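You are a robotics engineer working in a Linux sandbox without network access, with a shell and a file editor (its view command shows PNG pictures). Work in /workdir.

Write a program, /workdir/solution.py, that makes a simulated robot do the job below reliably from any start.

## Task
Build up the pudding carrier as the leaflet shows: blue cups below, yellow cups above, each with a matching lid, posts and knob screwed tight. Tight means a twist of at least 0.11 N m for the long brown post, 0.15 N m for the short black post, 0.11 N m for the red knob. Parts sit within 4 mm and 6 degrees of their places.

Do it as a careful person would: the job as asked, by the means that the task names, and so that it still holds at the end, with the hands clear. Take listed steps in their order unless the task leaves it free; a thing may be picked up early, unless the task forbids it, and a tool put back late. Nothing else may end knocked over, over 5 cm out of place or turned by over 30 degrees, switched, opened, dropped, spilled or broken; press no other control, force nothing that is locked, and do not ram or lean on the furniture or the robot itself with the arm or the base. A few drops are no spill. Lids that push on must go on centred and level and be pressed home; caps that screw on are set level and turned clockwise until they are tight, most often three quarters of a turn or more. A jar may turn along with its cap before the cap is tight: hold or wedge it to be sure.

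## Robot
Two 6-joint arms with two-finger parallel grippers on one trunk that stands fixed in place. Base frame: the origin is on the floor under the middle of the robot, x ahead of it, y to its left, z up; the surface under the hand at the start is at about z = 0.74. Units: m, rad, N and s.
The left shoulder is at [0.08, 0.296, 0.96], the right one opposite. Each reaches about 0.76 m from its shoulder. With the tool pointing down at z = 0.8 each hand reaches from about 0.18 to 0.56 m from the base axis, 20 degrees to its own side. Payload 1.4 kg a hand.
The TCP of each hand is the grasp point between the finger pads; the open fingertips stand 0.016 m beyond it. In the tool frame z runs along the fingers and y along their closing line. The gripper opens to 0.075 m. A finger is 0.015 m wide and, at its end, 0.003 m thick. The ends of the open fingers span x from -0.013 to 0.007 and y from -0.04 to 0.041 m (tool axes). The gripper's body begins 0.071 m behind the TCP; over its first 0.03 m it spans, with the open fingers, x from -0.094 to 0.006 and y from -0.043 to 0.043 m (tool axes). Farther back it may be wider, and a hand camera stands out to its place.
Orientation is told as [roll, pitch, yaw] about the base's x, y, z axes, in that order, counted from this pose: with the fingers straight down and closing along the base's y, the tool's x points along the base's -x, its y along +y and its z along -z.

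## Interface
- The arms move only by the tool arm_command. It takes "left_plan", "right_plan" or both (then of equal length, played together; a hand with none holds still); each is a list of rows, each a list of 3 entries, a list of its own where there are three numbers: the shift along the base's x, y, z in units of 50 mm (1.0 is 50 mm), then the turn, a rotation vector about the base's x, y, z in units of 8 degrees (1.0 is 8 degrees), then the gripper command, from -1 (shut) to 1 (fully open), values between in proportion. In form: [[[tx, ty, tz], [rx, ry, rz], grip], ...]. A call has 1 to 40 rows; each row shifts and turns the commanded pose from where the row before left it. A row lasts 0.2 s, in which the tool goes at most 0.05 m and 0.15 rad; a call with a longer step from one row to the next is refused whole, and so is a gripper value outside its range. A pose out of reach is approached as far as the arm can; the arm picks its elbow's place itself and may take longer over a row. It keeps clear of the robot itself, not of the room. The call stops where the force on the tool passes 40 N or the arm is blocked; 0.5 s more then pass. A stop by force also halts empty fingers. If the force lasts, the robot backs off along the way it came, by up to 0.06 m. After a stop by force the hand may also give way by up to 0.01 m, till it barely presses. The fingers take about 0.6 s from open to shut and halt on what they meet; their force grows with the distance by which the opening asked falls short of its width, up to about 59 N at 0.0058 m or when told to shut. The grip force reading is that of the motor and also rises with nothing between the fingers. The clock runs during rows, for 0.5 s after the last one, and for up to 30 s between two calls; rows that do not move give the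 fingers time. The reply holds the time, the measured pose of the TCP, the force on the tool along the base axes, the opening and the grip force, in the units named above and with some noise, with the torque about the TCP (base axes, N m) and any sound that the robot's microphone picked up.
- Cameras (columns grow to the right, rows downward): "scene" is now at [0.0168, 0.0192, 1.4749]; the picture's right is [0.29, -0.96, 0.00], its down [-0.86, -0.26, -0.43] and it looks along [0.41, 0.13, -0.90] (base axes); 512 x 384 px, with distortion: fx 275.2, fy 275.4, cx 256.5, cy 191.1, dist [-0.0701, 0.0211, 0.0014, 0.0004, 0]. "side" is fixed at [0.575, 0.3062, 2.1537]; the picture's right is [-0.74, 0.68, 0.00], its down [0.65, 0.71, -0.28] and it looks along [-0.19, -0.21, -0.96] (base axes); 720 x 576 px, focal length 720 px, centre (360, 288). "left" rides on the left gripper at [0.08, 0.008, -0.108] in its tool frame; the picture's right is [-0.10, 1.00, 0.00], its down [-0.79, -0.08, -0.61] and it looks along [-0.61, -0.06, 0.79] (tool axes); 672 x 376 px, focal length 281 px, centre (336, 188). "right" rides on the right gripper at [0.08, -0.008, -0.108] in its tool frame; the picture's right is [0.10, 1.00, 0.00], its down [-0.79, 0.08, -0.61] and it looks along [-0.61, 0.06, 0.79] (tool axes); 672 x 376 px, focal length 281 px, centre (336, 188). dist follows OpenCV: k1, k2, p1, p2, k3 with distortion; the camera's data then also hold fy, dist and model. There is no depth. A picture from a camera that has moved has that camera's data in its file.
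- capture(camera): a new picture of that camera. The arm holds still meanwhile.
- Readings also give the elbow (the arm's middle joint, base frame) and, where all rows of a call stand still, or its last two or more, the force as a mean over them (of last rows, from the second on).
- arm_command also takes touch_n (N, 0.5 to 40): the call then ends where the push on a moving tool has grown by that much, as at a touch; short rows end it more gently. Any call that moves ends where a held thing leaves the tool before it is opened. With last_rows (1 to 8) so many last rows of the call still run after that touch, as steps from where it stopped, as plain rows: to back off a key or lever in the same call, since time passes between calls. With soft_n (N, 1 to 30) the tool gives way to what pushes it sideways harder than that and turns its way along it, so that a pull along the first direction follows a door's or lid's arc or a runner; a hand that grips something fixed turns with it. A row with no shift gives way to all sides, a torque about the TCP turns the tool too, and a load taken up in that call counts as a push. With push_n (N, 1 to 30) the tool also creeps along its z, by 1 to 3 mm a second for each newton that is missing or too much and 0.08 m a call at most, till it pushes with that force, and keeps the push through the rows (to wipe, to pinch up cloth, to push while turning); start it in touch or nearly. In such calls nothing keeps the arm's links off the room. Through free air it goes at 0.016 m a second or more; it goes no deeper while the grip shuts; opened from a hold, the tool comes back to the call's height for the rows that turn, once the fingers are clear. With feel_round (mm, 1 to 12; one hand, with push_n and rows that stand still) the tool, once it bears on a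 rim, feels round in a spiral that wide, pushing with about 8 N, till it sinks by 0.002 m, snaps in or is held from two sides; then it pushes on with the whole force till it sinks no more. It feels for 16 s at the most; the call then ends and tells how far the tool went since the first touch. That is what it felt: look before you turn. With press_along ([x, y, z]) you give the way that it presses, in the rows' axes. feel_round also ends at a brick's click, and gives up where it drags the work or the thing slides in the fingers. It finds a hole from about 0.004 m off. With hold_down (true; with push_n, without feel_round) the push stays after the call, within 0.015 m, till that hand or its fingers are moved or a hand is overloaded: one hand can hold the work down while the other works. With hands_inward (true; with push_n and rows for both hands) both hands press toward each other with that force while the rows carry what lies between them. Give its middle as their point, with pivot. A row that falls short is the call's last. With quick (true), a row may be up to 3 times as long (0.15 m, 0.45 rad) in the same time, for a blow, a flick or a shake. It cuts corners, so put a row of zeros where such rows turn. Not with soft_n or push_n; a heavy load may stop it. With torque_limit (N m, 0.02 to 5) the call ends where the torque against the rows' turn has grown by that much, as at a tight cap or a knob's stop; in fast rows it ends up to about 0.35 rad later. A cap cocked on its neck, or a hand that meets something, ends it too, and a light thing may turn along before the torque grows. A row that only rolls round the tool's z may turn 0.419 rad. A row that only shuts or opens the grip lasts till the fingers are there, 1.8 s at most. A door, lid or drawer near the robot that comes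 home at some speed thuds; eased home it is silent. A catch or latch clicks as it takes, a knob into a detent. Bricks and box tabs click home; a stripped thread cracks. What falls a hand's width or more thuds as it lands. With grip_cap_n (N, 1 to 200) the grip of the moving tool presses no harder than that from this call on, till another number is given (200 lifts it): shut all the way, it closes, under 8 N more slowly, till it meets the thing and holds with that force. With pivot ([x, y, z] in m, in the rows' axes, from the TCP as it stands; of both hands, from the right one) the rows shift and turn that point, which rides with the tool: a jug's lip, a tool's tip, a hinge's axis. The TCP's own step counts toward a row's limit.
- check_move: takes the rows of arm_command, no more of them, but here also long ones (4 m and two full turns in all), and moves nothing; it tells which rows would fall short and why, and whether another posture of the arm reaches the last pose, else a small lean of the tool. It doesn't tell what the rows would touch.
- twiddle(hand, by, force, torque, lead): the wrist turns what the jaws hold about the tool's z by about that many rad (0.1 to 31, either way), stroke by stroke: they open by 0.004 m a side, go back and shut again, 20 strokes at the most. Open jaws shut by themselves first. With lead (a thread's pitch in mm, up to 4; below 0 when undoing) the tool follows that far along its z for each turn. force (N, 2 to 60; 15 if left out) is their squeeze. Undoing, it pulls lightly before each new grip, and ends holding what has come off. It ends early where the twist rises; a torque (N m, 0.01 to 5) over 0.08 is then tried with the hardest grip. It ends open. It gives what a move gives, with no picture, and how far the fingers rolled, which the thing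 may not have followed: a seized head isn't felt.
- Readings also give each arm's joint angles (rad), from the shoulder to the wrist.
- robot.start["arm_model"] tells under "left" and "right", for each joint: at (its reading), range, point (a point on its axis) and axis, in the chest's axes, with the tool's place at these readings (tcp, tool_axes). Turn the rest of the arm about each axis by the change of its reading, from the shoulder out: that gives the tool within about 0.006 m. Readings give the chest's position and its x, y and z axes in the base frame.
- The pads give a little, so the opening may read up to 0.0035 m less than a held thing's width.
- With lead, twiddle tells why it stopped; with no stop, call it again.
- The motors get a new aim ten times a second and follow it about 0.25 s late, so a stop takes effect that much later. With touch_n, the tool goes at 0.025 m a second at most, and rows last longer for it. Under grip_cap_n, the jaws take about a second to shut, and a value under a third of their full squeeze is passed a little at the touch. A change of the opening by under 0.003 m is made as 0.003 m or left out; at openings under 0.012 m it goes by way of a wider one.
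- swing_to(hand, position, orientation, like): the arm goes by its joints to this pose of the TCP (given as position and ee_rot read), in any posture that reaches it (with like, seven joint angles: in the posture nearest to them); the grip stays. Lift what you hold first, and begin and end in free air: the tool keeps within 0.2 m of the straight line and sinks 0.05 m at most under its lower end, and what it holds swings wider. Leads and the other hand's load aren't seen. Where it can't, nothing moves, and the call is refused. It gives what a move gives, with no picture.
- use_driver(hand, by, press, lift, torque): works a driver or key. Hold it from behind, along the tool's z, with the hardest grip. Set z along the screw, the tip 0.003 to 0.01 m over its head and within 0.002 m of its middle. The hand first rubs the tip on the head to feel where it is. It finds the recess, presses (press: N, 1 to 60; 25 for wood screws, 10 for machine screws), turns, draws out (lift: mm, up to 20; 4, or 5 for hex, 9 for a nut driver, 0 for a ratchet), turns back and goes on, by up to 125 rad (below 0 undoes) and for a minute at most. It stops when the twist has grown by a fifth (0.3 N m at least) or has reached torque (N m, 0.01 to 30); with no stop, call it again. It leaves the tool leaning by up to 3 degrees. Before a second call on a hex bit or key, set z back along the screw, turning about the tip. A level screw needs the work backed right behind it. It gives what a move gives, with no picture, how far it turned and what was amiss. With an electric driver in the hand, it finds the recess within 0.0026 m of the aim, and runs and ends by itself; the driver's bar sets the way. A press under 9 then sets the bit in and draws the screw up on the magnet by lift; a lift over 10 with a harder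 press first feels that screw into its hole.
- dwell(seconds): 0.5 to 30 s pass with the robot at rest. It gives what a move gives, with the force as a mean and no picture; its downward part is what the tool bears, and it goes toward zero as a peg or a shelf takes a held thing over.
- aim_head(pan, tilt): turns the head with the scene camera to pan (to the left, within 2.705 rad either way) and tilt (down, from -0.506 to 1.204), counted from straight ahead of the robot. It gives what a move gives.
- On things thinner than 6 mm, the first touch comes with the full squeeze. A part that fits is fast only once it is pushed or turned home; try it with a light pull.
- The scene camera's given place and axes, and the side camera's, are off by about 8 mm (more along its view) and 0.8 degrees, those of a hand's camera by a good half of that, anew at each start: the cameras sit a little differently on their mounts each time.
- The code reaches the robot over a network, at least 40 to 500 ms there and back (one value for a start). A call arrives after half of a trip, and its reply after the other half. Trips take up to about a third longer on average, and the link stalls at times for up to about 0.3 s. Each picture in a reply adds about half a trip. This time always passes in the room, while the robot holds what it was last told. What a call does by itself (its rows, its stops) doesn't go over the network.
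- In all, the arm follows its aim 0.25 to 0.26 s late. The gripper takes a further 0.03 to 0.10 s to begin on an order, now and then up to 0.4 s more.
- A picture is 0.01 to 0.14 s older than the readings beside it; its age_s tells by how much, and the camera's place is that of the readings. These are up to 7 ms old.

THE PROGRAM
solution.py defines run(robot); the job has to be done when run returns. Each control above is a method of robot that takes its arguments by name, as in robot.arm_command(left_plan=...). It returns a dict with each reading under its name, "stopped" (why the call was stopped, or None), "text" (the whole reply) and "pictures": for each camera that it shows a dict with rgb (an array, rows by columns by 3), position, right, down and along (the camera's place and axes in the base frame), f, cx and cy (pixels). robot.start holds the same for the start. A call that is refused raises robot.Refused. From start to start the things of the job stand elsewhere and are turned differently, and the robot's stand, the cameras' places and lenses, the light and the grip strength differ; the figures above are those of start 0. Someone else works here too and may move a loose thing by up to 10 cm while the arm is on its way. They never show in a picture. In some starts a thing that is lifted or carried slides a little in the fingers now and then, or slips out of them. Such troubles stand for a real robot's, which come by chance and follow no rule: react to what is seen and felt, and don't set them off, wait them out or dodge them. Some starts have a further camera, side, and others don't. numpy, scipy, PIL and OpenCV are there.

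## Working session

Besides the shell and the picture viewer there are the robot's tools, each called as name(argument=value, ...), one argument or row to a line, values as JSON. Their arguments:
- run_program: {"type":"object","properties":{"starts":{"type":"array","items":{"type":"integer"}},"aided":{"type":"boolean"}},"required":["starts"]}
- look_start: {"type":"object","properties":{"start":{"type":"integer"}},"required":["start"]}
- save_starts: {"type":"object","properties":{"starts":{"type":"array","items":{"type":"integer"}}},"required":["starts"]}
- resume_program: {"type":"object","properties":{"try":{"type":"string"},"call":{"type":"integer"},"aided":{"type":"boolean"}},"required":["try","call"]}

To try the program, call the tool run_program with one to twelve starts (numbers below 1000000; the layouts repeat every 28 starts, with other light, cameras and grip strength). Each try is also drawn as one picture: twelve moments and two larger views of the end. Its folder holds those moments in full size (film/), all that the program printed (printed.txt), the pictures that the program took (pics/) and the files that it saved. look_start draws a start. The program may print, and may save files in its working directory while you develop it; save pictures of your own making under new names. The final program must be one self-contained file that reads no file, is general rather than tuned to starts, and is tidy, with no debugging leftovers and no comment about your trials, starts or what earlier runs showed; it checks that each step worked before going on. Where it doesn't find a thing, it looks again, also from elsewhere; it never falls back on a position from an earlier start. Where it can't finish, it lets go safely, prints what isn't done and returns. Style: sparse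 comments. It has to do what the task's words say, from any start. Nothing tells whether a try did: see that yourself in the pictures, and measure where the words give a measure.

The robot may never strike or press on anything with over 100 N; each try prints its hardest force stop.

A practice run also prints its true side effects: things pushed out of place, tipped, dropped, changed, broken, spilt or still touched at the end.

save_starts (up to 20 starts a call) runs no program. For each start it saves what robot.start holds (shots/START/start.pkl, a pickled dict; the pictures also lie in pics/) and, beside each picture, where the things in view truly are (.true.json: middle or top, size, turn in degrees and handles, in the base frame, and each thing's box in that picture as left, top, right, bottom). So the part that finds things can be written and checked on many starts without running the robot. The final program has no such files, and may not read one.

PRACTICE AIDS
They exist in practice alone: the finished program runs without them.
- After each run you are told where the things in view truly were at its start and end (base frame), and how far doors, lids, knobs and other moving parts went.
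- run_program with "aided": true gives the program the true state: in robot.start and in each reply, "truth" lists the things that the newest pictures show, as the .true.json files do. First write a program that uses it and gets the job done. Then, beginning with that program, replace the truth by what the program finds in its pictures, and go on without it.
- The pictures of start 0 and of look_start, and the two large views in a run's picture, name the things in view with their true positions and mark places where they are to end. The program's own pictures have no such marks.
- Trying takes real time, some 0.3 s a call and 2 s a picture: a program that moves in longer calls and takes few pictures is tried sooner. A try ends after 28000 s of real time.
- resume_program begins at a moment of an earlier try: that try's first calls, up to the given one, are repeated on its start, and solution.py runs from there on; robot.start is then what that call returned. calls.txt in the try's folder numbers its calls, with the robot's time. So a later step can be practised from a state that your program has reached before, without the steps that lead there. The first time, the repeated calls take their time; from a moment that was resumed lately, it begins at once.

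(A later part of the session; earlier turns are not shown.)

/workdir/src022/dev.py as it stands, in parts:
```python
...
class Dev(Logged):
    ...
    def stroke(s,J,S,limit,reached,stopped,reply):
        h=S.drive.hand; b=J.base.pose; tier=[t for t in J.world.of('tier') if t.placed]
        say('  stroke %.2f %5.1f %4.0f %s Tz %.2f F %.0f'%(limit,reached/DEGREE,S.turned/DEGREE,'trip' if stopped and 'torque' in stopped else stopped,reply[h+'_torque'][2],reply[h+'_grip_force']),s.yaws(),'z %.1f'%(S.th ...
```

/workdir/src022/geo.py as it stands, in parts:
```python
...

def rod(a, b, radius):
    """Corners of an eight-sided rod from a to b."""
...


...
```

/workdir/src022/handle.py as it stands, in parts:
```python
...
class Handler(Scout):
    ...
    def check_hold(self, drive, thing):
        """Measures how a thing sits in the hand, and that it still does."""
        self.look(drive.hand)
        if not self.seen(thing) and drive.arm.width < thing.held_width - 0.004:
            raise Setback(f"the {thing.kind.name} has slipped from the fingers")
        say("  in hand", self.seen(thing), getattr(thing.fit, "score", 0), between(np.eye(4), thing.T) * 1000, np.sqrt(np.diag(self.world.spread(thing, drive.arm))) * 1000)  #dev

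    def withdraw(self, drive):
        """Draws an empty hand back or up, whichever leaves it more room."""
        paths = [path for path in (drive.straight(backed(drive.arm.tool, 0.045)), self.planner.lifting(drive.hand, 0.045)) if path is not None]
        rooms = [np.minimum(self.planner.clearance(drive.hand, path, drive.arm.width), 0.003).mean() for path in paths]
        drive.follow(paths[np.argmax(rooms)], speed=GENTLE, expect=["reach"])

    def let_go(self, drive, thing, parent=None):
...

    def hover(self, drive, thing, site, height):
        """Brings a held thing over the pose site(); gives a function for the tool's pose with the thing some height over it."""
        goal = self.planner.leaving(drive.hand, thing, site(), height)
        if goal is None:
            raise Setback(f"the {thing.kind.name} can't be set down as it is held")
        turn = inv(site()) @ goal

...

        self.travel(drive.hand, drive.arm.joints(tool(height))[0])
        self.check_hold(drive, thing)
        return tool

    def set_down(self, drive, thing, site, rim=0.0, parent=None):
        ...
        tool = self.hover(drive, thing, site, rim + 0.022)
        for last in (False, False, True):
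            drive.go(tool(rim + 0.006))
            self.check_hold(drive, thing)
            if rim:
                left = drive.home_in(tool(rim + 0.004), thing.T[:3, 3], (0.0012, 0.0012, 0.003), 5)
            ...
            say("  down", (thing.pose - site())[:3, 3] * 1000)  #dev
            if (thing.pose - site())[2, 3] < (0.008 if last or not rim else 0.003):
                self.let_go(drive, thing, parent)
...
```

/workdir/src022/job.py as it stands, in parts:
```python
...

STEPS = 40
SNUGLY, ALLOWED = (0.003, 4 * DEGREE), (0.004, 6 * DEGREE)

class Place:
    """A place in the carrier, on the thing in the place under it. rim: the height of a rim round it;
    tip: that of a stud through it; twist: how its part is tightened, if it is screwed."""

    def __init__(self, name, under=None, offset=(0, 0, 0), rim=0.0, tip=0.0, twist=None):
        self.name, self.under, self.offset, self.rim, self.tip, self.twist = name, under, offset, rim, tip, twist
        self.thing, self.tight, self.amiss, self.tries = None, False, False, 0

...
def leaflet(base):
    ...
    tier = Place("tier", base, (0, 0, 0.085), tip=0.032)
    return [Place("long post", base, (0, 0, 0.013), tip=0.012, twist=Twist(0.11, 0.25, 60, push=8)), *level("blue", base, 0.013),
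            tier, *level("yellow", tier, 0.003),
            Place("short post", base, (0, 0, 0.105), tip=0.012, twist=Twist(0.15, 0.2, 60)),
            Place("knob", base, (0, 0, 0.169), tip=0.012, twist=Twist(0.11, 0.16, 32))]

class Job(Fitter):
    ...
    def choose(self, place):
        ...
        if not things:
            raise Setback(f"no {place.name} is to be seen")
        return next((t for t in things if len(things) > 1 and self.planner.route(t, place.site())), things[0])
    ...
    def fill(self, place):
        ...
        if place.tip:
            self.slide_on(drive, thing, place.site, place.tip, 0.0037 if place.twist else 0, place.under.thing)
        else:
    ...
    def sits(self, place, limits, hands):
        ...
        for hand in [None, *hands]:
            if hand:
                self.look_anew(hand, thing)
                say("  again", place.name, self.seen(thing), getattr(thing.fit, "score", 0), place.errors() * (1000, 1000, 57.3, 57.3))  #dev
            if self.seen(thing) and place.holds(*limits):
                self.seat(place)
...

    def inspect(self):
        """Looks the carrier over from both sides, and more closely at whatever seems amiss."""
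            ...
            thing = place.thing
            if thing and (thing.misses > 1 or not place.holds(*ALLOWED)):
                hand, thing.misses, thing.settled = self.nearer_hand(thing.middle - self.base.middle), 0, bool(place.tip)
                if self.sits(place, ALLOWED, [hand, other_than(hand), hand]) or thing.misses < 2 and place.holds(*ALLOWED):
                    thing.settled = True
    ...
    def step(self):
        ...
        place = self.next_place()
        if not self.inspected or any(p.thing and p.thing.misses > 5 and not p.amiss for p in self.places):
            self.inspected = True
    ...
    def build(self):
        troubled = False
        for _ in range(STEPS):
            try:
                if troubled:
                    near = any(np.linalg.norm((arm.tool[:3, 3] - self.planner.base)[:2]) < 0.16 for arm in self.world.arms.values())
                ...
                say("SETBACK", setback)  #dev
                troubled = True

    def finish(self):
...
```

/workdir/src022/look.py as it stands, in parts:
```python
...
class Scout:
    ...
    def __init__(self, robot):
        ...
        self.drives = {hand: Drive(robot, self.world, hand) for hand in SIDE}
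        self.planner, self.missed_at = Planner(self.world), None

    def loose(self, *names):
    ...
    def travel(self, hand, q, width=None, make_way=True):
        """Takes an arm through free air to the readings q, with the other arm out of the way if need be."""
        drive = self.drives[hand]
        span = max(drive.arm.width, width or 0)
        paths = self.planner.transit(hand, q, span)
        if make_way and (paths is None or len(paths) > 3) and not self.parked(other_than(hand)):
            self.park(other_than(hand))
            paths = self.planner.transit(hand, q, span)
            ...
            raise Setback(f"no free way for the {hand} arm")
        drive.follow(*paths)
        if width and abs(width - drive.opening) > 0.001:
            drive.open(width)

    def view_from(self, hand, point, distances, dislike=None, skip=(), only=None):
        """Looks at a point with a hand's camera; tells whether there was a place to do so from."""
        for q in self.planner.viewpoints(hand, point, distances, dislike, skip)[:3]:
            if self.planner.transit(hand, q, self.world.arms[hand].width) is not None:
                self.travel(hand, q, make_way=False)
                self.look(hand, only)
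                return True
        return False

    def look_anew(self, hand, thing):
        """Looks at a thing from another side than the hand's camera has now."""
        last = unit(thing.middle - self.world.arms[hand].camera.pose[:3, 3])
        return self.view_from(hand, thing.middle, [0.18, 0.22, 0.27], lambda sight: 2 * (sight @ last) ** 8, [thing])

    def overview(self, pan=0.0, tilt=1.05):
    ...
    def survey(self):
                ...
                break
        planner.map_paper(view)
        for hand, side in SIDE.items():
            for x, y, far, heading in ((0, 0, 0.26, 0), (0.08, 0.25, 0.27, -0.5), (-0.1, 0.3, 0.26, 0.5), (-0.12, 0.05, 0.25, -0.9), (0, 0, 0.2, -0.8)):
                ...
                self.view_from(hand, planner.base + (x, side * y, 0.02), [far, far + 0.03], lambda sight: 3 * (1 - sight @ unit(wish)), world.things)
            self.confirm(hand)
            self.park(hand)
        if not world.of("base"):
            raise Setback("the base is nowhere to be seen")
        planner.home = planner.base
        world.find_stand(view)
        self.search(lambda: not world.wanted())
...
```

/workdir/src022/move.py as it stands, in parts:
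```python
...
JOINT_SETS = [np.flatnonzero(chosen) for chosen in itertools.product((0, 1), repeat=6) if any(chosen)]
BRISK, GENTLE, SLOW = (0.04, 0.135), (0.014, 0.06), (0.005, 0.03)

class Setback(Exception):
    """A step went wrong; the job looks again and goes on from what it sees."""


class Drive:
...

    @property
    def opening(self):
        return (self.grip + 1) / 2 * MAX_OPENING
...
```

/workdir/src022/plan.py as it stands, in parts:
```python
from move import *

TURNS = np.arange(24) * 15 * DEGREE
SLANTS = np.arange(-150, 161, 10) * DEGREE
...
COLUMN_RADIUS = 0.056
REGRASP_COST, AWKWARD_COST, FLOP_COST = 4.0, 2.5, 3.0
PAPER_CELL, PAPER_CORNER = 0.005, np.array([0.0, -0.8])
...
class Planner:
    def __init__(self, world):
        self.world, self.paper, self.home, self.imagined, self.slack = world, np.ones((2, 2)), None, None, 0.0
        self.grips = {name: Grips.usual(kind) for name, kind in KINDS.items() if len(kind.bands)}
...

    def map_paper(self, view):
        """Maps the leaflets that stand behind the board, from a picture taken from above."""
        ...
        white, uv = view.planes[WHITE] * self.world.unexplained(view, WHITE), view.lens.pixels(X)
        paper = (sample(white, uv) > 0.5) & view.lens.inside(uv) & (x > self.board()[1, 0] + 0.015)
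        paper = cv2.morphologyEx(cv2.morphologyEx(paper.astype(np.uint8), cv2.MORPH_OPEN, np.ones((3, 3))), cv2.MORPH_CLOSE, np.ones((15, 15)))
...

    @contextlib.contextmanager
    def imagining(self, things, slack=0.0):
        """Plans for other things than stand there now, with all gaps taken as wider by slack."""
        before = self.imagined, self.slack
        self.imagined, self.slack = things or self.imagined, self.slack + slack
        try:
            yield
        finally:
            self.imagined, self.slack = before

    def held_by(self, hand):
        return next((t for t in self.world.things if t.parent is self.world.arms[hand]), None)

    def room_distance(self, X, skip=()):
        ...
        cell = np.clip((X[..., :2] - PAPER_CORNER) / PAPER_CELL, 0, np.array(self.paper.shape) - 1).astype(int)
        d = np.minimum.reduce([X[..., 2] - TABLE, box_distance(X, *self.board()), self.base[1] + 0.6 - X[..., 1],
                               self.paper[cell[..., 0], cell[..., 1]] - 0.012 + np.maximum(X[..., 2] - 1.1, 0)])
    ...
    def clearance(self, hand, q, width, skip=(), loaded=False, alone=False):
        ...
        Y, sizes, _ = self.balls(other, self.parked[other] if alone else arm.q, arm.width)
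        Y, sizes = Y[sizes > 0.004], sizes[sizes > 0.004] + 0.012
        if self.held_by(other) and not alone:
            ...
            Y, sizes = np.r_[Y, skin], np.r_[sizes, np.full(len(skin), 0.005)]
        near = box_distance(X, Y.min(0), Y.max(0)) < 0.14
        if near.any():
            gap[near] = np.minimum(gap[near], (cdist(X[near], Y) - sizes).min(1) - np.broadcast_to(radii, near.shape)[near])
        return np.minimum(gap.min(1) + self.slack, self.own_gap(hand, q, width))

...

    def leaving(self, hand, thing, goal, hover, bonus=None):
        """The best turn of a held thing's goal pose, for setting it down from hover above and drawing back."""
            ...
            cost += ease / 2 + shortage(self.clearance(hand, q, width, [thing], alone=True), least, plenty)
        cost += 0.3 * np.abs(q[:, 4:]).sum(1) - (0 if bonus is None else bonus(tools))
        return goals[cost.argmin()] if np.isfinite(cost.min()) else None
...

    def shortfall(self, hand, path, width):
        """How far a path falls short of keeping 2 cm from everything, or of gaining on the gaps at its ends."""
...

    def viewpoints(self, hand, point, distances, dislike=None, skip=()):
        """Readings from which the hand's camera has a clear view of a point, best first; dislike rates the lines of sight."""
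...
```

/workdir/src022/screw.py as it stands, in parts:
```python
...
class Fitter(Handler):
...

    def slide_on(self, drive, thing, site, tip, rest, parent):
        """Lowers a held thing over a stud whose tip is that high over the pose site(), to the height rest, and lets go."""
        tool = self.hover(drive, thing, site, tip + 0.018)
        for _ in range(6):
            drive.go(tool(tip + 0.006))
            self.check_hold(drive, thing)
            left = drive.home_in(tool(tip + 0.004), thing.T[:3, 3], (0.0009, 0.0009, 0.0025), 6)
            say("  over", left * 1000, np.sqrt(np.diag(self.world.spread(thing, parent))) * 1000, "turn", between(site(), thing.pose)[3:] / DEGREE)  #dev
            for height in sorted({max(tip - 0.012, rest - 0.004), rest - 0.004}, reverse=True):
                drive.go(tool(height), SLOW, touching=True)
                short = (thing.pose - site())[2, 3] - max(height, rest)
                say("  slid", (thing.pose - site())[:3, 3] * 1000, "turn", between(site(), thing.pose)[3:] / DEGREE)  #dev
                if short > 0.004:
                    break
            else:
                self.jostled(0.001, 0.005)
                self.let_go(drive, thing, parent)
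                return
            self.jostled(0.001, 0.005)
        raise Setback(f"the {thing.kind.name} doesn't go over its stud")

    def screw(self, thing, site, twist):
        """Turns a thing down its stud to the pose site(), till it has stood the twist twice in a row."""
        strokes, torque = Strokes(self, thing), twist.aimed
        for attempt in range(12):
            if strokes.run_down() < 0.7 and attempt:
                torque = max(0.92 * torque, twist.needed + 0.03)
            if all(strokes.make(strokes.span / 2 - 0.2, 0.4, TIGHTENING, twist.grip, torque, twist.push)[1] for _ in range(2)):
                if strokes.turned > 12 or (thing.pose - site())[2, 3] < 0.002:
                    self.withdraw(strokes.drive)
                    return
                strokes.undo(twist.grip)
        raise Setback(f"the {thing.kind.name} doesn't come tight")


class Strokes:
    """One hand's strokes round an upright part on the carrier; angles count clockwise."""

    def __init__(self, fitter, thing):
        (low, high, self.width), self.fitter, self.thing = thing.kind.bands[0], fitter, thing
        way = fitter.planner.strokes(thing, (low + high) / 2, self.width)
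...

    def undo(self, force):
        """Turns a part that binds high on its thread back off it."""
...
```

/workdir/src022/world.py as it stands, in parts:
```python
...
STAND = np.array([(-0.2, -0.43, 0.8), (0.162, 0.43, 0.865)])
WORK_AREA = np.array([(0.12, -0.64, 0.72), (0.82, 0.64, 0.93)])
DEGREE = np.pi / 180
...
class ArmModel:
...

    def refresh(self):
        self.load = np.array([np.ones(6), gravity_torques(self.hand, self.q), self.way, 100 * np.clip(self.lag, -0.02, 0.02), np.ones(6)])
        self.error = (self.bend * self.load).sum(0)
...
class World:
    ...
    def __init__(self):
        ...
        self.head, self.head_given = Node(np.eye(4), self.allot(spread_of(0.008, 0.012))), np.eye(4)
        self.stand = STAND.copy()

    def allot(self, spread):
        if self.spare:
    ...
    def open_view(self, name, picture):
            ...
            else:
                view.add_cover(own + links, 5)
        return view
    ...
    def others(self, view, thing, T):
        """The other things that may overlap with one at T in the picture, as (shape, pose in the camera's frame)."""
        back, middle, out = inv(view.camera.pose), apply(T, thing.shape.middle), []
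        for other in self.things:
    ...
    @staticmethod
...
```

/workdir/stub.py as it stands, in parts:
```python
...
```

```bash
cd /workdir && cat > e1.py <<'EOF'
from ed import sub
sub('geo.py',
'''def rod(a, b, radius):''',
'''class Slab:
    """A box without paint, which hides what is behind it."""

    def __init__(self, low, high):
        self.block, self.middle, self.reach = Block(box(*zip(low, high))), (low + high) / 2, np.linalg.norm(high - low) / 2

    def cast(self, eye, rays):
        return self.block.cast(eye, rays), np.full(len(rays), NOTHING)


def rod(a, b, radius):''')
sub('world.py',
'''WORK_AREA = np''', '''BOARD_FROM_BASE = np.array([(-0.181, -0.381, -0.05), (0.141, 0.381, 0)])
WORK_AREA = np''',
'''        self.stand = STAND.copy()

''', '''        self.stand, self.home, self.slab = STAND.copy(), np.array([0.46, 0, BOARD]), None

    @property
    def board(self):
        return self.home + BOARD_FROM_BASE

    def find_board(self):
        """The base stands at its place on the board at first."""
        for base in self.of("base"):
            self.home = np.r_[base.pose[:2, 3], BOARD]
            self.slab = Slab(*self.board)

''',
'''                view.add_cover(own + links, 5)''', '''                view.add_cover(own + links, 3)''',
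'''        """The other things that may overlap with one at T in the picture, as (shape, pose in the camera's frame)."""
        back, middle, out = inv(view.camera.pose), apply(T, thing.shape.middle), []
''', '''        """What else may overlap with a thing at T in the picture, as (shape, pose in the camera's frame)."""
        back, middle = inv(view.camera.pose), apply(T, thing.shape.middle)
        beside = self.slab and box_distance(apply(view.camera.pose, middle) * (1, 1, 0) + TABLE * UP, *self.board) > 0.005
        out = [(self.slab, back)] if beside else []
''',
'''    def view_noise(shape, T):
        """What a single view can't tell about a pose however many edges it shows, in the thing's own axes."""
        middle = apply(T, shape.middle)
''', '''    def view_noise(view, thing, T):
        """What a single view can't tell about a pose however many edges it shows, in the thing's own axes."""
        shape, blur = thing.shape, 0.003 if thing.parent is view.camera.parent is not None else 0.001
        middle = apply(T, shape.middle)
''',
'''0.0006 * far ** 2 / shape.reach''', '''blur * far ** 2 / shape.reach''',
'''spread + self.view_noise(shape, T)''', '''spread + self.view_noise(view, thing, T)''',
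'''self.view_noise(thing.shape, fit.T)''', '''self.view_noise(view, thing, fit.T)''',
'''    def refresh(self):
''', '''    @contextlib.contextmanager
    def posed(self, q):
        """Takes the arm as being at other readings for a while."""
        now, self.q = self.q, q
        try:
            self.refresh()
            yield
        finally:
            self.q = now
            self.refresh()

    def refresh(self):
''')
sub('move.py',
'''BRISK, GENTLE, SLOW = (0.04, 0.135), (0.014, 0.06), (0.005, 0.03)''',
'''BRISK, LOADED, GENTLE, SLOW = (0.04, 0.135), (0.022, 0.11), (0.014, 0.06), (0.005, 0.03)''',
'''    """A step went wrong; the job looks again and goes on from what it sees."""
''', '''    """A step went wrong; the job looks again and goes on from what it sees. weight: how much patience that costs."""

    def __init__(self, reason, weight=1):
        super().__init__(reason)
        self.weight = weight
''')
s=open('/workdir/src/plan.py').read()
a=s.index('    def shortfall(self'); b=s.index('    def viewpoints(self')
s=s[:a]+'''    def shortfall(self, hand, q, width, ends, gaps):
        """How far readings fall short of keeping 2 cm from everything, or of gaining on the gaps at the ends of a way."""
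        away = cdist(fk(hand, q)[:, :3, 3], fk(hand, ends)[:, :3, 3]) + 0.1 * cdist(q, ends, "chebyshev")
        gap = self.clearance(hand, q, width, loaded=True)
        wanted, needed = (np.minimum(most, (gaps + gain * away).min(1) - 0.002) for most, gain in ((0.02, 0.15), (0.008, 0.03)))
        return np.where(gap < needed, np.inf, np.maximum(wanted - gap, 0))

    def joined(self, hand, a, b):
        """Readings from a to b, along the tool's straight line if the arm can."""
        arm = self.world.arms[hand]
        A, B = arm.tools(a), arm.tools(b)
        count = int(np.linalg.norm((B - A)[:3, 3]) / 0.012 + np.abs(b - a).max() / 0.08) + 2
        q, room = arm.joints(line(A, B, count))
        if room.min() > min(room[0], room[-1], 0.04) - 0.01 and np.abs(np.diff(q, axis=0)).max() < 0.2:
            return q
        return np.linspace(a, b, count)

    def waypoints(self, hand, goal):
        """Readings to go by, the start and the goal first, and the upright stack that each is in (-1 for none)."""
        arm, held = self.world.arms[hand], self.held_by(hand)
        end, (back, room) = arm.tools(goal), arm.joints(backed(arm.tool, 0.05))
        levels = end[2, 3] + 0.03 * np.arange(-10, 12)
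        levels = levels[(levels > min(arm.tool[2, 3], end[2, 3]) - 0.015) & (levels < max(arm.tool[2, 3], end[2, 3]) + 0.2)]
        feet = [arm.q, goal, back if room > 0.02 else arm.q]
        stops = list(enumerate(feet))
        for stack, foot in enumerate(feet):
            stops += [(stack, within_limits(self.raised(hand, foot, z), 0.08)) for z in levels - arm.tools(foot)[2, 3] if z > 0.01]
        if held:
            middle, shoulder = apply(end @ held.T, held.shape.middle), arm.root.T[:3, 3]
            for stack, R in enumerate(rot(2, TURNS[::2]), len(feet)):
                spot = self.world.home + R[:, 0] * (BASE.radius + held.shape.radius + 0.035)
                turn = np.arctan2(*(spot - shoulder)[1::-1]) - np.arctan2(*(middle - shoulder)[1::-1])
                T = shifted(swung(end, middle, turn), (spot - middle) * (1, 1, 0))
                stops += [(stack, q) for q, room in (arm.joints(shifted(T, z * UP)) for z in levels - T[2, 3]) if room > 0.08 and bend_of(q) > 0.3]
        spare = np.random.default_rng(self.world.clock).normal(0, 0.3, (30, 6)) + (arm.q + goal + self.parked[hand]) / 3
        stops += [(-1, q) for q in np.clip([self.parked[hand], *spare], Q_LOW + 0.3, Q_HIGH - 0.1)]
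        return map(np.array, zip(*stops))

    def transit(self, hand, goal, width):
        """Paths, to be played one after the other, that bring the arm to the readings goal; or None. A load is kept low."""
        (stack, q), held = self.waypoints(hand, goal), self.held_by(hand)
        ends = q[:2], self.clearance(hand, q[:2], width, loaded=True)
        short, T = self.shortfall(hand, q, width, *ends), self.world.arms[hand].tools(q)
        X, free = T[:, :3, 3], np.logical_or.outer(stack < 0, stack < 0)
        fall = np.maximum(apply(T @ held.T, held.shape.hull)[..., 2].min(1) - BOARD, 0) if held else np.zeros(len(q))
        length = (cdist(X, X) + 0.1 * cdist(q, q, "chebyshev")) * (1 + np.add.outer(fall, fall) / 0.08) + 0.03 + 0.15 * free
        linked = free | np.equal.outer(stack, stack) | (cdist(X[:, 2:], X[:, 2:]) < 0.016)
        linked[:3, :3] = True
        cost = np.where(linked, length + NEARNESS_COST * np.maximum.outer(short, short), np.inf)
        paths, checked = {}, np.zeros(cost.shape, bool)
        while True:
            total, before = dijkstra(cost if len(paths) < 200 else np.where(checked, cost, np.inf), indices=0, return_predecessors=True)
            if np.isinf(total[1]):
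                return None
            links = [(before[1], 1)]
            while links[0][0]:
                links.insert(0, (before[links[0][0]], links[0][0]))
            if all(checked[link] for link in links):
                return [paths[link] for link in links]
            for a, b in (link for link in links if not checked[link]):
                paths[a, b], checked[a, b] = self.joined(hand, q[a], q[b]), True
                cost[a, b] = length[a, b] + NEARNESS_COST * self.shortfall(hand, paths[a, b], width, *ends).max()

'''+s[b:]
a=s.index('    @property\n    def base(self)'); b=s.index('    def map_paper(')
s=s[:a]+s[b:]
s=s.replace('self.board()','self.world.board').replace('self.base[1]','self.world.home[1]')
open('/workdir/src/plan.py','w').write(s)
sub('plan.py',
'from move import *\n','from move import *\nfrom scipy.sparse.csgraph import dijkstra\n',
'REGRASP_COST, AWKWARD_COST, FLOP_COST = 4.0, 2.5, 3.0','REGRASP_COST, AWKWARD_COST, FLOP_COST, NEARNESS_COST = 4.0, 2.5, 3.0, 50',
'self.world, self.paper, self.home, self.imagined, self.slack = world, np.ones((2, 2)), None, None, 0.0','self.world, self.paper, self.imagined, self.slack = world, np.ones((2, 2)), None, 0.0',
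'sizes[sizes > 0.004] + 0.012','sizes[sizes > 0.004] + 0.04',
'Y.max(0)) < 0.14','Y.max(0)) < 0.18',
'self.own_gap(hand, q, width))','self.own_gap(hand, q, width) - 0.004 + self.slack / 2)',
'def leaving(self, hand, thing, goal, hover, bonus=None):','def leaving(self, hand, thing, goal, hover):',
' - (0 if bonus is None else bonus(tools))','')
EOF
python e1.py && grep -n "planner.base\|planner.home\|\.board()" src/*.py *.py | cut -c1-160
```

```text
src/dev.py:34:        say('  stroke %.2f %5.1f %4.0f %s Tz %.2f F %.0f'%(limit,reached/DEGREE,S.turned/DEGREE,'trip' if stopped and 'torque' in stopped else sto
src/job.py:257:                    near = any(np.linalg.norm((arm.tool[:3, 3] - self.planner.base)[:2]) < 0.16 for arm in self.world.arms.values())
src/look.py:78:                self.view_from(hand, planner.base + (x, side * y, 0.02), [far, far + 0.03], lambda sight: 3 * (1 - sight @ unit(wish)), world.thi
src/look.py:83:        planner.home = planner.base
src/look.py:118:            for spot in [None, self.planner.base + 0.1 * UP, *spots]:
e1.py:144:s=s.replace('self.board()','self.world.board').replace('self.base[1]','self.world.home[1]')
```

```bash
cd /workdir && cat > e2.py <<'EOF'
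from ed import sub
sub('dev.py','J.planner.home','J.world.home')
sub('look.py',
'''        self.planner, self.missed_at = Planner(self.world), None
''','''        self.planner, self.missed_at, self.sights = Planner(self.world), None, []
''',
'''        drive = self.drives[hand]
        span = max(drive.arm.width, width or 0)
        paths = self.planner.transit(hand, q, span)
        if make_way and (paths is None or len(paths) > 3) and not self.parked(other_than(hand)):
''','''        drive, held = self.drives[hand], self.planner.held_by(hand)
        span = max(drive.arm.width, width or 0)
        paths = self.planner.transit(hand, q, span)
        if make_way and (paths is None or len(paths) > 3 and not held) and not self.parked(other_than(hand)):
''',
'''        drive.follow(*paths)
''','''        drive.follow(*paths, speed=LOADED if held else BRISK)
''',
'''    def view_from(self, hand, point, distances, dislike=None, skip=(), only=None):
        """Looks at a point with a hand's camera; tells whether there was a place to do so from."""
        for q in self.planner.viewpoints(hand, point, distances, dislike, skip)[:3]:
            if self.planner.transit(hand, q, self.world.arms[hand].width) is not None:
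                self.travel(hand, q, make_way=False)
                self.look(hand, only)
                return True
        return False

    def look_anew(self, hand, thing):
        """Looks at a thing from another side than the hand's camera has now."""
        last = unit(thing.middle - self.world.arms[hand].camera.pose[:3, 3])
        return self.view_from(hand, thing.middle, [0.18, 0.22, 0.27], lambda sight: 2 * (sight @ last) ** 8, [thing])
''','''    def go_to_any(self, hand, goals):
        """Takes an empty arm to the first of some readings that there is a free way to; tells whether there was one."""
        for q in goals[:3]:
            paths = self.planner.transit(hand, q, self.world.arms[hand].width)
            if paths is not None:
                self.drives[hand].follow(*paths)
                return True
        return False

    def view_from(self, hand, point, distances, dislike=None, skip=()):
        """Looks at a point with a hand's camera, if there is a place to do so from."""
        if self.go_to_any(hand, self.planner.viewpoints(hand, point, distances, dislike, skip)):
            self.look(hand)

    def look_anew(self, hand, thing):
        """Looks at a thing from another side than the hand's camera has now or has had lately."""
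        point, camera = thing.middle, self.world.arms[hand].camera
        used = [unit(point - eye) for target, eye in self.sights[-8:] + [(point, camera.pose[:3, 3])] if np.linalg.norm(target - point) < 0.03]
        self.view_from(hand, point, [0.18, 0.22, 0.27], lambda sight: 2 * ((sight @ np.transpose(used)) ** 8).max(1) + thing.loose * sight[:, 2], [thing])
        self.sights.append((point, camera.pose[:3, 3]))
''',
'''        planner.map_paper(view)
''','''        world.find_board()
        planner.map_paper(view)
''',
'''planner.base + (x, side * y, 0.02)''','''world.home + (x, side * y, 0.02)''',
'''            self.confirm(hand)
            self.park(hand)
        if not world.of("base"):
            raise Setback("the base is nowhere to be seen")
        planner.home = planner.base
''','''            world.find_board()
            self.confirm(hand)
            self.park(hand)
        if not world.of("base"):
            raise Setback("the base is nowhere to be seen", 4)
''',
'''self.planner.base + 0.1 * UP''','''self.world.home + 0.1 * UP''')
sub('handle.py',
'''        """Measures how a thing sits in the hand, and that it still does."""
        self.look(drive.hand)
        if not self.seen(thing) and drive.arm.width < thing.held_width - 0.004:
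            raise Setback(f"the {thing.kind.name} has slipped from the fingers")
''','''        """Measures how a thing sits in the hand, and that it still does. The other hand looks too if it stands by."""
        self.look(drive.hand)
        if not self.seen(thing) and drive.arm.width < thing.held_width - 0.004:
            raise Setback(f"the {thing.kind.name} has slipped from the fingers")
        if not self.parked(other_than(drive.hand)):
            say("  own", self.seen(thing), between(np.eye(4), thing.T) * 1000, np.sqrt(np.diag(self.world.spread(thing, drive.arm))) * 1000)  #dev
            self.look(other_than(drive.hand), [t for t in self.world.things if not t.loose])
''',
'''        """Draws an empty hand back or up, whichever leaves it more room."""
        paths = [path for path in (drive.straight(backed(drive.arm.tool, 0.045)), self.planner.lifting(drive.hand, 0.045)) if path is not None]
        rooms = [np.minimum(self.planner.clearance(drive.hand, path, drive.arm.width), 0.003).mean() for path in paths]
        drive.follow(paths[np.argmax(rooms)], speed=GENTLE, expect=["reach"])
''','''        """Draws an empty hand back or up, or another way if that leaves it more room."""
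        tool = drive.arm.tool
        ways = unit(box(*[(0, -1, 1)] * 3) + 0.7 * (UP - tool[:3, 2]))
        paths = [drive.straight(backed(tool, 0.045)), self.planner.lifting(drive.hand, 0.045), *(drive.straight(shifted(tool, 0.045 * way)) for way in ways)]
        rooms = [-1 if path is None else np.minimum(self.planner.clearance(drive.hand, path, drive.arm.width), 0.003).mean() - 0.0007 * (k > 1)
                 for k, path in enumerate(paths)]
        drive.follow(paths[np.argmax(rooms)], speed=GENTLE, expect=["reach"])
''',
'''    def hover(self, drive, thing, site, height):
        """Brings a held thing over the pose site(); gives a function for the tool's pose with the thing some height over it."""
        goal = self.planner.leaving(drive.hand, thing, site(), height)
        if goal is None:
            raise Setback(f"the {thing.kind.name} can't be set down as it is held")
''','''    def stand_by(self, drive, thing, q):
        """Posts the other hand where it will see a held thing from the side once the holding arm is at the readings q."""
        hand = other_than(drive.hand)
        with drive.arm.posed(q):
            point, across = apply(thing.pose, (0, 0, 0.012)), drive.arm.tool[:3, 1]
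            own = unit(point - drive.arm.camera.pose[:3, 3])
            posts = self.planner.viewpoints(hand, point, [0.22, 0.26, 0.3, 0.34], lambda sight: 2 * (sight @ across) ** 2 + 3 * (sight @ own) ** 2, self.world.things)
        self.go_to_any(hand, [q for q in posts[:20] if self.planner.clearance(hand, q[None], MAX_OPENING)[0] > 0.015])

    def hover(self, drive, thing, site, height, watched=False):
        """Brings a held thing over the pose site(); gives a function for the tool's pose with the thing some height over it."""
        for slack in (0, 0.002, 0.004)[:3 if np.hypot(*(site()[:3, 3] - self.world.home)[:2]) > BASE.radius else 2]:
            with self.planner.imagining(None, slack):
                goal = self.planner.leaving(drive.hand, thing, site(), height)
            if goal is not None:
                break
        else:
            raise Setback(f"the {thing.kind.name} can't be set down as it is held")
''',
'''        self.travel(drive.hand, drive.arm.joints(tool(height))[0])
''','''        q = drive.arm.joints(tool(height))[0]
        if watched:
            self.stand_by(drive, thing, q)
        self.travel(drive.hand, q)
''',
'''        for last in (False, False, True):
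            drive.go(tool(rim + 0.006))
            self.check_hold(drive, thing)
''','''        for attempt in range(3):
            drive.go(tool(rim + 0.006))
            if attempt == 1:
                self.stand_by(drive, thing, drive.arm.q)
            self.check_hold(drive, thing)
''',
'''(0.008 if last or not rim else 0.003)''','''(0.003 if rim and attempt < 2 else 0.008)''')
s=open('src/screw.py').read()
a=s.index('    def slide_on('); b=s.index('class Strokes')
s=s[:a]+'''    def slide_on(self, drive, thing, site, tip, rest, parent):
        """Lowers a held thing over a stud whose tip is that high over the pose site(), to the height rest, and lets go."""
        tool = self.hover(drive, thing, site, tip + 0.018, watched=True)
        for attempt in range(6):
            drive.go(tool(tip + 0.006))
            self.check_hold(drive, thing)
            left = drive.home_in(tool(tip + 0.004), thing.T[:3, 3], (0.0009, 0.0009, 0.0025), 6)
            say("  over", left * 1000, np.sqrt(np.diag(self.world.spread(thing, parent))) * 1000, "turn", between(site(), thing.pose)[3:] / DEGREE)  #dev
            for height in sorted({max(tip - 0.012, rest - 0.004), rest - 0.004}, reverse=True):
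                drive.go(tool(height), SLOW, touching=True)
                say("  slid", (thing.pose - site())[:3, 3] * 1000, "turn", between(site(), thing.pose)[3:] / DEGREE)  #dev
                if (thing.pose - site())[2, 3] > max(height, rest) + 0.005:
                    break
            self.jostled(0.001, 0.005)
            self.world.loosen(thing, 0.001, [0.02, 0.02, 0.05 * bool(thing.kind.folds)])
            self.check_hold(drive, thing)
            turn = offset(drive.arm.tool, tool(0))[5] * bool(thing.kind.folds)
            say("  on stud", self.height_on_stud(thing, site(), parent) * 1000, (thing.pose - site())[:3, 3] * 1000, turn / DEGREE, np.sqrt(np.diag(self.world.spread(thing, parent))) * 1000)  #dev
            strict = attempt < 3
            if self.height_on_stud(thing, site(), parent) < rest + (0.0022 if strict else 0.0035) and abs(turn) < (2 if strict else 4) * DEGREE:
                self.let_go(drive, thing, parent)
                return
        raise Setback(f"the {thing.kind.name} doesn't go over its stud")

    def height_on_stud(self, thing, site, parent):
        """How high a thing is over its place, given that it is centred on it."""
        d, S = -(inv(thing.pose) @ site)[:3, 3], self.world.spread(thing, parent)
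        return d[2] - S[2, :2] @ np.linalg.solve(S[:2, :2] + np.eye(2) * 0.0007 ** 2, d[:2])

    def screw(self, thing, site, twist):
        """Turns a thing down its stud to the pose site(), till it stands the twist without giving."""
        strokes, torque = Strokes(self, thing), twist.aimed
        for attempt in range(12):
            if strokes.run_down() < 0.7 and attempt:
                torque = max(0.92 * torque, twist.needed + 0.03)
            if strokes.tighten(twist, torque):
                if strokes.turned > 12 or (thing.pose - site())[2, 3] < 0.002:
                    self.withdraw(strokes.drive)
                    return
                strokes.undo(twist.grip)
        raise Setback(f"the {thing.kind.name} doesn't come tight")


'''+s[b:]
open('src/screw.py','w').write(s)
sub('screw.py','''    def undo(self, force):''','''    def tighten(self, twist, torque):
        """Slow strokes with a firm grip, till two in a row reach the torque almost at once; tells whether all reached it."""
        firm = 0
        for aside in (0, -0.3, 0.3, 0, -0.3):
            reached, resisted = self.make(max(self.span / 2 - 0.2 + aside, 0), 0.4, TIGHTENING, twist.grip, torque, twist.push)
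            firm = firm + 1 if reached < 3.5 * DEGREE else 0
            if not resisted or firm == 2 and aside > 0:
                break
        return resisted

    def undo(self, force):''')
sub('screw.py','''        firm = 0
        for aside in (0, -0.3, 0.3, 0, -0.3):
            reached, resisted = self.make(max(self.span / 2 - 0.2 + aside, 0), 0.4, TIGHTENING, twist.grip, torque, twist.push)
            firm = firm + 1 if reached < 3.5 * DEGREE else 0
            if not resisted or firm == 2 and aside > 0:
                break
''','''        gains = []
        for aside in (0, -0.3, 0.3, 0, -0.3):
            reached, resisted = self.make(max(self.span / 2 - 0.2 + aside, 0), 0.4, TIGHTENING, twist.grip, torque, twist.push)
            gains.append(reached)
            if not resisted or len(gains) > 2 and max(gains[-2:]) < 3.5 * DEGREE:
                break
''')
sub('job.py',
'STEPS = 40\n','PATIENCE = 14\n',
'''    tip: that of a stud through it; twist: how its part is tightened, if it is screwed."""

    def __init__(self, name, under=None, offset=(0, 0, 0), rim=0.0, tip=0.0, twist=None):
        self.name, self.under, self.offset, self.rim, self.tip, self.twist = name, under, offset, rim, tip, twist
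''','''    tip: that of a stud through it; rest: that at which its part lands on the stud; twist: how it is tightened, if at all."""

    def __init__(self, name, under=None, offset=(0, 0, 0), rim=0.0, tip=0.0, rest=0.001, twist=None):
        self.name, self.under, self.offset, self.rim, self.tip, self.rest, self.twist = name, under, offset, rim, tip, rest, twist
''',
'''(0, 0, 0.013), tip=0.012, twist''','''(0, 0, 0.013), tip=0.012, rest=0.004, twist''',
'''(0, 0, 0.105), tip=0.012, twist''','''(0, 0, 0.105), tip=0.012, rest=0.004, twist''',
'''(0, 0, 0.169), tip=0.012, twist''','''(0, 0, 0.169), tip=0.012, rest=0.006, twist''',
'''0.0037 if place.twist else 0, place''','''place.rest, place''',
'''raise Setback(f"no {place.name} is to be seen")''','''raise Setback(f"no {place.name} is to be seen", 4)''',
'''            if hand:
                self.look_anew(hand, thing)
''','''            if hand:
                self.park(other_than(hand))
                self.look_anew(hand, thing)
''',
'''    def inspect(self):''','''    def missed(self, place, times):
        """Whether a part that should show has failed to in more than so many pictures."""
        return place.thing is not None and place.thing.misses > times and not self.covered(place)

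    def inspect(self):''',
'''            if thing and (thing.misses > 1 or not place.holds(*ALLOWED)):''','''            if thing and (self.missed(place, 1) or not place.holds(*ALLOWED)):''',
'''any(p.thing and p.thing.misses > 5 and not p.amiss for p in self.places)''','''any(self.missed(p, 5) for p in self.places)''',
'''        troubled = False
        for _ in range(STEPS):
            try:
''','''        """Goes on step by step, till all is done or too many steps in a row have brought nothing new."""
        troubled, record, patience = False, 0, PATIENCE
        while patience > 0:
            progress = sum(p.done + (p.thing is not None) for p in self.places)
            record, patience = (progress, PATIENCE) if progress > record else (record, patience - 1)
            try:
''',
'''self.planner.base)[:2]''','''self.world.home)[:2]''',
'''                troubled = True
''','''                troubled, patience = True, patience + 1 - getattr(setback, "weight", 1)
''')
sub('job.py','''or thing.misses < 2 and place.holds(*ALLOWED):''','''or not self.missed(place, 1) and place.holds(*ALLOWED):''')
EOF
python e2.py && grep -n "view_from" src/*.py | cut -c1-170
```

```text
src/job.py:200:            self.view_from(hand, top, [0.2, 0.24], lambda sight: 4 * (1 - sight @ unit((0.5, -0.7 * side, -0.8))), self.world.things)
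src/look.py:54:    def view_from(self, hand, point, distances, dislike=None, skip=()):
src/look.py:63:        self.view_from(hand, point, [0.18, 0.22, 0.27], lambda sight: 2 * ((sight @ np.transpose(used)) ** 8).max(1) + thing.loose * sight[:, 2], [thing])
src/look.py:86:                self.view_from(hand, world.home + (x, side * y, 0.02), [far, far + 0.03], lambda sight: 3 * (1 - sight @ unit(wish)), world.things)
src/look.py:119:                    self.view_from(self.nearer_hand(centre), centre + step, [far, far + 0.04], None, self.world.things)
src/look.py:130:                    self.view_from(hand, np.array(spot), [0.22, 0.26, 0.3], None, self.world.things)
```

```bash
cd /workdir && python - <<'EOF'
from ed import sub
sub('handle.py','3 * (sight @ own) ** 2, self.world.things)','3 * (sight @ own) ** 2)')
EOF
cat > t_p2.py <<'EOF'
from t_p1 import *
class D:
    def __init__(s,W,h): s.hand,s.arm,s.W=h,W.arms[h],W
    def follow(s,*paths,**k): s.W.move_arm(s.hand,paths[-1][-1],np.zeros(6),s.arm.width)
class Sim2(Sim):
    def tr(s,h,q,w,tag):
        W,P=s.world,s.planner; t0=time.time(); paths=P.transit(h,q,w); dt=time.time()-t0; W.clock+=1
        if paths is None: s.res.append('%s NONE(%.1fs)'%(tag,dt)); W.move_arm(h,q,np.zeros(6),w); return
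        Q=np.concatenate(paths); T=W.arms[h].tools(Q); L=np.linalg.norm(np.diff(T[:,:3,3],axis=0),axis=1); held=P.held_by(h)
        g=P.clearance(h,Q,w,loaded=True); out='%s %d L%.0f g%.0f'%(tag,len(paths),L.sum()*100,g.min()*1000)
        if held:
            z=apply(T@held.T,held.shape.hull)[...,2].min(1)-BOARD; out+=' top%.0f hi%.0f tilt%.0f'%(z.max()*1000,L[z[1:]>.08].sum()*100,np.degrees(tilt_of(T@held.T)).max())
        if dt>1: out+=' %.1fs'%dt
        if held or len(paths)>2 or dt>1: s.res.append(out)
        W.move_arm(h,q,np.zeros(6),w)
    def carry(s,t,leg,p=None):
        W,P,h=s.world,s.planner,leg.hand; arm=W.arms[h]; s.drives={k:D(W,k) for k in SIDE}; o=other_than(h)
        s.res.append('\n  '+desc(t))
        if not s.parked(o): s.tr(o,P.parked[o],.075,'park')
        s.tr(h,arm.joints(backed(t.pose@leg.hold,STAND_OFF))[0],leg.opening,'go')
        W.move_arm(h,arm.joints(t.pose@leg.hold)[0],np.zeros(6),leg.width); W.hand_over(t,arm)
        W.move_arm(h,P.lifting(h,LIFT)[-1],np.zeros(6),leg.width)
        height=.022 if p is None else p.tip+.018 if p.tip else p.rim+.022
        goal=P.leaving(h,t,leg.end,height)
        if goal is None: s.res.append('NOLEAVE'); goal=leg.end
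        q=arm.joints(shifted(goal,height*UP)@inv(t.T))[0]
        if p and p.tip:
            s.stand_by(s.drives[h],t,q)
            if s.parked(o): s.res.append('NOWATCH')
            else:
                with arm.posed(q):
                    v=t.pose[:3,3]-W.arms[o].camera.pose[:3,3]; own=unit(t.pose[:3,3]-arm.camera.pose[:3,3]); s.res.append('watch %.2f own%.0f y%.2f el%.0f'%(np.linalg.norm(v),np.degrees(np.arccos(unit(v)@own)),unit(v)@arm.tool[:3,1],np.degrees(np.arcsin(-unit(v)[2]))))
        s.tr(h,q,leg.width,'carry')
        T=goal@inv(t.T); W.move_arm(h,arm.joints(T)[0],np.zeros(6),opening_for(leg.width)); W.hand_over(t,None); t.T=goal
        W.move_arm(h,arm.joints(backed(T,.045))[0],np.zeros(6),arm.width)
    def move_aside(s,t):
        leg=s.route(t,*s.outlook(t)); s.carry(t,leg); s.put(t,leg)
    def go(s):
        fails=0
        while (p:=s.next_place()) and fails<5:
            try:
                s.look_ahead(p)
                for i in range(5):
                    t=s.choose(p); g=p.site(); leg=s.route(t,g); s.carry(t,leg,p if leg.end is g else None)
                    if leg.end is g: break
                    s.put(t,leg)
                t.T=g; s.world.hand_over(t,p.under.thing); p.thing=t; p.tight=True; s.planner.slack=0.
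            except Setback as e: s.res.append('SETBACK %s slack %.0f;'%(e,s.planner.slack*1000)); fails+=1
if __name__=='__main__':
  P=None
  for s in map(int,sys.argv[1:]):
    W,b=build(s); W.find_board(); t0=time.time(); P=P or Planner(W); J=Sim2(W,P); J.go()
    print(s,b,'%.0fs'%(time.time()-t0),' '.join(J.res),flush=True)
EOF
sed -i 's/W,b=build(s); t0=time.time(); P=P or Planner(W); J=Sim(W,P)/W,b=build(s); W.find_board(); t0=time.time(); P=P or Planner(W); J=Sim(W,P)/' t_p1.py
OMP_NUM_THREADS=1 python t_p2.py 2 > o2.txt 2>&1 & OMP_NUM_THREADS=1 python t_p2.py 10; wait; cat o2.txt
```

```text
10 [0.38 0.  ] 158s 
  short post(0.21,-0.05 t93) carry 3 L24 g13 top75 hi0 tilt94 
  long post(0.40,-0.13 t91) carry 3 L12 g22 top50 hi0 tilt91 
  long post(0.48,-0.13 t91) watch 0.27 own99 y-0.33 el62 carry 2 L23 g18 top85 hi2 tilt91 
  blue cup(0.49,0.15 t0) carry 1 L13 g14 top41 hi0 tilt0 
  blue cup(0.32,0.34 t0) carry 3 L59 g11 top65 hi0 tilt19 1.3s 
  blue cup(0.28,-0.14 t0) go 3 L21 g19 carry 1 L15 g14 top41 hi0 tilt0 
  blue lid(0.41,0.35 t0) carry 3 L35 g14 top77 hi0 tilt0 
  blue lid(0.36,0.23 t0) carry 3 L41 g11 top77 hi0 tilt0 1.1s 
  blue lid(0.26,-0.24 t0) carry 2 L29 g14 top77 hi0 tilt0 
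  tier(0.42,-0.29 t0) watch 0.34 own39 y0.00 el11 carry 3 L36 g18 top165 hi22 tilt15 
  yellow cup(0.25,0.14 t0) park 3 L55 g24 carry 2 L26 g22 top117 hi22 tilt0 
  yellow cup(0.51,0.37 t0) carry 5 L59 g20 top147 hi26 tilt0 
  yellow cup(0.36,0.15 t0) go 3 L29 g19 carry 2 L23 g14 top117 hi19 tilt0 
  yellow lid(0.24,-0.36 t0) carry 3 L53 g22 top152 hi29 tilt56 
  yellow lid(0.20,0.02 t0) carry 3 L30 g10 top152 hi25 tilt18 
  yellow lid(0.19,0.33 t37) carry 1 L14 g5 top16 hi0 tilt37 FLOP 
  yellow lid(0.27,0.22 t0) go 3 L10 g13 carry 3 L30 g22 top182 hi21 tilt22 
  short post(0.32,-0.20 t93) watch 0.35 own94 y-0.76 el40 carry 4 L37 g13 top165 hi25 tilt93 SETBACK the knob can't be gripped where it lies slack 2; 
  knob(0.18,-0.15 t63) go 3 L29 g5 carry 3 L54 g11 top112 hi42 tilt63 1.4s 
  knob(0.27,0.22 t0) watch 0.30 own116 y0.69 el11 carry 1 L29 g10 top199 hi21 tilt0
2 [0.53 0.  ] 95s 
  blue cup(0.71,0.03 t88) carry 3 L35 g22 top51 hi0 tilt88 
  short post(0.41,-0.03 t93) carry 3 L34 g20 top59 hi0 tilt121 
  long post(0.39,0.06 t0) watch 0.35 own85 y0.81 el30 carry 1 L15 g17 top43 hi0 tilt0 
  blue cup(0.52,0.24 t0) carry 1 L19 g14 top41 hi0 tilt0 
  blue cup(0.38,-0.16 t0) carry 3 L27 g14 top71 hi0 tilt0 
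  blue cup(0.48,-0.15 t88) go 3 L18 g18 carry 2 L17 g14 top41 hi0 tilt88 
  blue lid(0.36,0.13 t0) carry 2 L25 g14 top77 hi0 tilt0 
  blue lid(0.38,-0.25 t0) carry 3 L32 g14 top77 hi0 tilt0 
  blue lid(0.50,0.39 t32) carry 1 L40 g14 top77 hi0 tilt32 
  tier(0.59,-0.26 t0) watch 0.34 own55 y-0.71 el1 carry 2 L36 g18 top135 hi32 tilt0 
  yellow cup(0.46,0.14 t0) carry 2 L22 g22 top116 hi17 tilt0 
  yellow cup(0.60,0.34 t0) carry 6 L74 g20 top117 hi20 tilt0 1.4s 
  yellow cup(0.63,0.24 t0) go 3 L38 g17 carry 3 L43 g22 top117 hi17 tilt0 
  yellow lid(0.41,0.24 t0) carry 3 L37 g22 top152 hi18 tilt0 
  yellow lid(0.35,-0.38 t0) carry 4 L57 g21 top152 hi18 tilt0 
  yellow lid(0.34,0.32 t35) carry 3 L48 g22 top152 hi18 tilt35 
  short post(0.44,-0.33 t93) watch 0.35 own94 y-0.77 el40 carry 4 L43 g13 top165 hi27 tilt93 
  knob(0.37,-0.09 t0) watch 0.35 own74 y-0.85 el30 carry 2 L29 g9 top199 hi24 tilt0
```

```bash
cd /workdir && python - <<'EOF'
from ed import sub
sub('plan.py','''        fall = np.maximum(apply(T @ held.T, held.shape.hull)[..., 2].min(1) - BOARD, 0) if held else np.zeros(len(q))
        length = (cdist(X, X) + 0.1 * cdist(q, q, "chebyshev")) * (1 + np.add.outer(fall, fall) / 0.08) + 0.03 + 0.15 * free
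''','''        length = cdist(X, X) + 0.1 * cdist(q, q, "chebyshev")
        if held:
            fall, lean = np.maximum(apply(T @ held.T, held.shape.hull)[..., 2].min(1) - BOARD, 0), tilt_of(T @ held.T)
            length = length * (1 + np.add.outer(fall, fall) / 0.08) + np.abs(lean[:, None] - lean[:2]).min(1)
        length += 0.03 + 0.15 * free
''')
EOF
cp stub.py solution.py
```

```text
(no output)
```

run_program(
  starts=[2,10],
  aided=true,
)

```text
start 2: the program ran to its end; ended at 2074 s after 976 calls; force stops 0; side effects: none; picture: runs/023_start2/film.png
truly, at the start (base frame, m): upper tier middle [0.589, -0.258, 0.764], turned 13.0 degrees; blue pudding cup middle [0.712, 0.03, 0.767], turned 88.0 degrees; blue cup lid middle [0.501, 0.393, 0.762], turned 13.0 degrees; blue pudding cup middle [0.517, 0.238, 0.775], turned 83.0 degrees; blue cup lid middle [0.361, 0.13, 0.767], turned 64.0 degrees; blue pudding cup middle [0.383, -0.16, 0.775], turned 67.0 degrees; blue cup lid middle [0.376, -0.246, 0.767], turned 93.0 degrees; yellow pudding cup middle [0.629, 0.237, 0.775], turned 99.0 degrees; yellow cup lid middle [0.409, 0.237, 0.767], turned -90.0 degrees; yellow pudding cup middle [0.603, 0.342, 0.775], turned -59.0 degrees; yellow cup lid middle [0.338, 0.323, 0.762], turned -160.0 degrees; yellow pudding cup middle [0.46, 0.144, 0.775], turned 2.0 degrees; yellow cup lid middle [0.35, -0.377, 0.767], turned -149.0 degrees; long brown post middle [0.389, 0.06, 0.806], turned -90.0 degrees; short black post middle [0.405, -0.029, 0.766], turned -22.0 degrees; red knob middle [0.372, -0.086, 0.767], turned 0.0 degrees
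truly, at the end (base frame, m): upper tier middle [0.527, 0.001, 0.849], turned 30.0 degrees; blue pudding cup middle [0.475, 0.002, 0.788], turned 51.0 degrees; blue cup lid middle [0.474, 0.001, 0.816], turned -45.0 degrees; blue pudding cup middle [0.554, 0.046, 0.788], turned 84.0 degrees; blue cup lid middle [0.556, -0.045, 0.816], turned -31.0 degrees; blue pudding cup middle [0.556, -0.046, 0.788], turned -173.0 degrees; yellow pudding cup middle [0.473, -0.001, 0.863], turned 94.0 degrees; yellow cup lid middle [0.554, 0.045, 0.891], turned -31.0 degrees; yellow pudding cup middle [0.554, 0.046, 0.863], turned -80.0 degrees; yellow cup lid middle [0.472, -0.001, 0.891], turned 55.0 degrees; yellow pudding cup middle [0.553, -0.045, 0.863], turned -3.0 degrees; yellow cup lid middle [0.553, -0.045, 0.891], turned -175.0 degrees; long brown post middle [0.528, 0.0, 0.819], turned -145.0 degrees; short black post middle [0.528, 0.0, 0.897], turned 69.0 degrees; red knob middle [0.528, 0.0, 0.936], turned -14.0 degrees
Setback: the blue lid can't be gripped where it lies
Setback: the blue lid can't be gripped where it lies
Setback: the blue lid can't be gripped where it lies
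Setback: the blue lid can't be gripped where it lies
Setback: the blue lid can't be gripped where it lies
Setback: the blue lid can't be gripped where it lies
Setback: the left arm stopped: stopped in row 3 (left hand): the held thing left the tool; the commanded pose is now the measured one
The pudding carrier is built.

start 10: the program ran to its end; ended at 1658 s after 880 calls; force stops 0; side effects: none; picture: runs/023_start10/film.png
truly, at the start (base frame, m): upper tier middle [0.421, -0.29, 0.764], turned -179.0 degrees; blue pudding cup middle [0.492, 0.151, 0.775], turned 103.0 degrees; blue cup lid middle [0.413, 0.353, 0.767], turned -92.0 degrees; blue pudding cup middle [0.316, 0.339, 0.775], turned -39.0 degrees; blue cup lid middle [0.363, 0.228, 0.767], turned -98.0 degrees; blue pudding cup middle [0.284, -0.14, 0.775], turned 50.0 degrees; blue cup lid middle [0.259, -0.237, 0.767], turned -90.0 degrees; yellow pudding cup middle [0.254, 0.137, 0.775], turned -106.0 degrees; yellow cup lid middle [0.204, 0.023, 0.767], turned -139.0 degrees; yellow pudding cup middle [0.507, 0.368, 0.775], turned -116.0 degrees; yellow cup lid middle [0.188, 0.332, 0.762], turned 83.0 degrees; yellow pudding cup middle [0.359, 0.15, 0.775], turned -90.0 degrees; yellow cup lid middle [0.242, -0.365, 0.767], turned 174.0 degrees; long brown post middle [0.402, -0.126, 0.767], turned 22.0 degrees; short black post middle [0.214, -0.052, 0.766], turned 151.0 degrees; red knob middle [0.177, -0.152, 0.756], turned 113.0 degrees
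truly, at the end (base frame, m): upper tier middle [0.38, 0.003, 0.849], turned 147.0 degrees; blue pudding cup middle [0.407, -0.043, 0.788], turned 177.0 degrees; blue cup lid middle [0.407, -0.043, 0.816], turned -54.0 degrees; blue pudding cup middle [0.326, 0.004, 0.788], turned 179.0 degrees; blue cup lid middle [0.409, 0.049, 0.816], turned -135.0 degrees; blue pudding cup middle [0.409, 0.049, 0.788], turned 29.0 degrees; blue cup lid middle [0.326, 0.004, 0.816], turned -22.0 degrees; yellow pudding cup middle [0.404, -0.044, 0.863], turned -134.0 degrees; yellow cup lid middle [0.405, -0.043, 0.891], turned -41.0 degrees; yellow pudding cup middle [0.328, 0.005, 0.863], turned -164.0 degrees; yellow cup lid middle [0.328, 0.006, 0.891], turned -103.0 degrees; yellow pudding cup middle [0.408, 0.048, 0.863], turned 158.0 degrees; yellow cup lid middle [0.407, 0.048, 0.891], turned -39.0 degrees; long brown post middle [0.38, 0.003, 0.819], turned -164.0 degrees; short black post middle [0.38, 0.003, 0.897], turned -107.0 degrees; red knob middle [0.38, 0.003, 0.936], turned -18.0 degrees
The pudding carrier is built.
```

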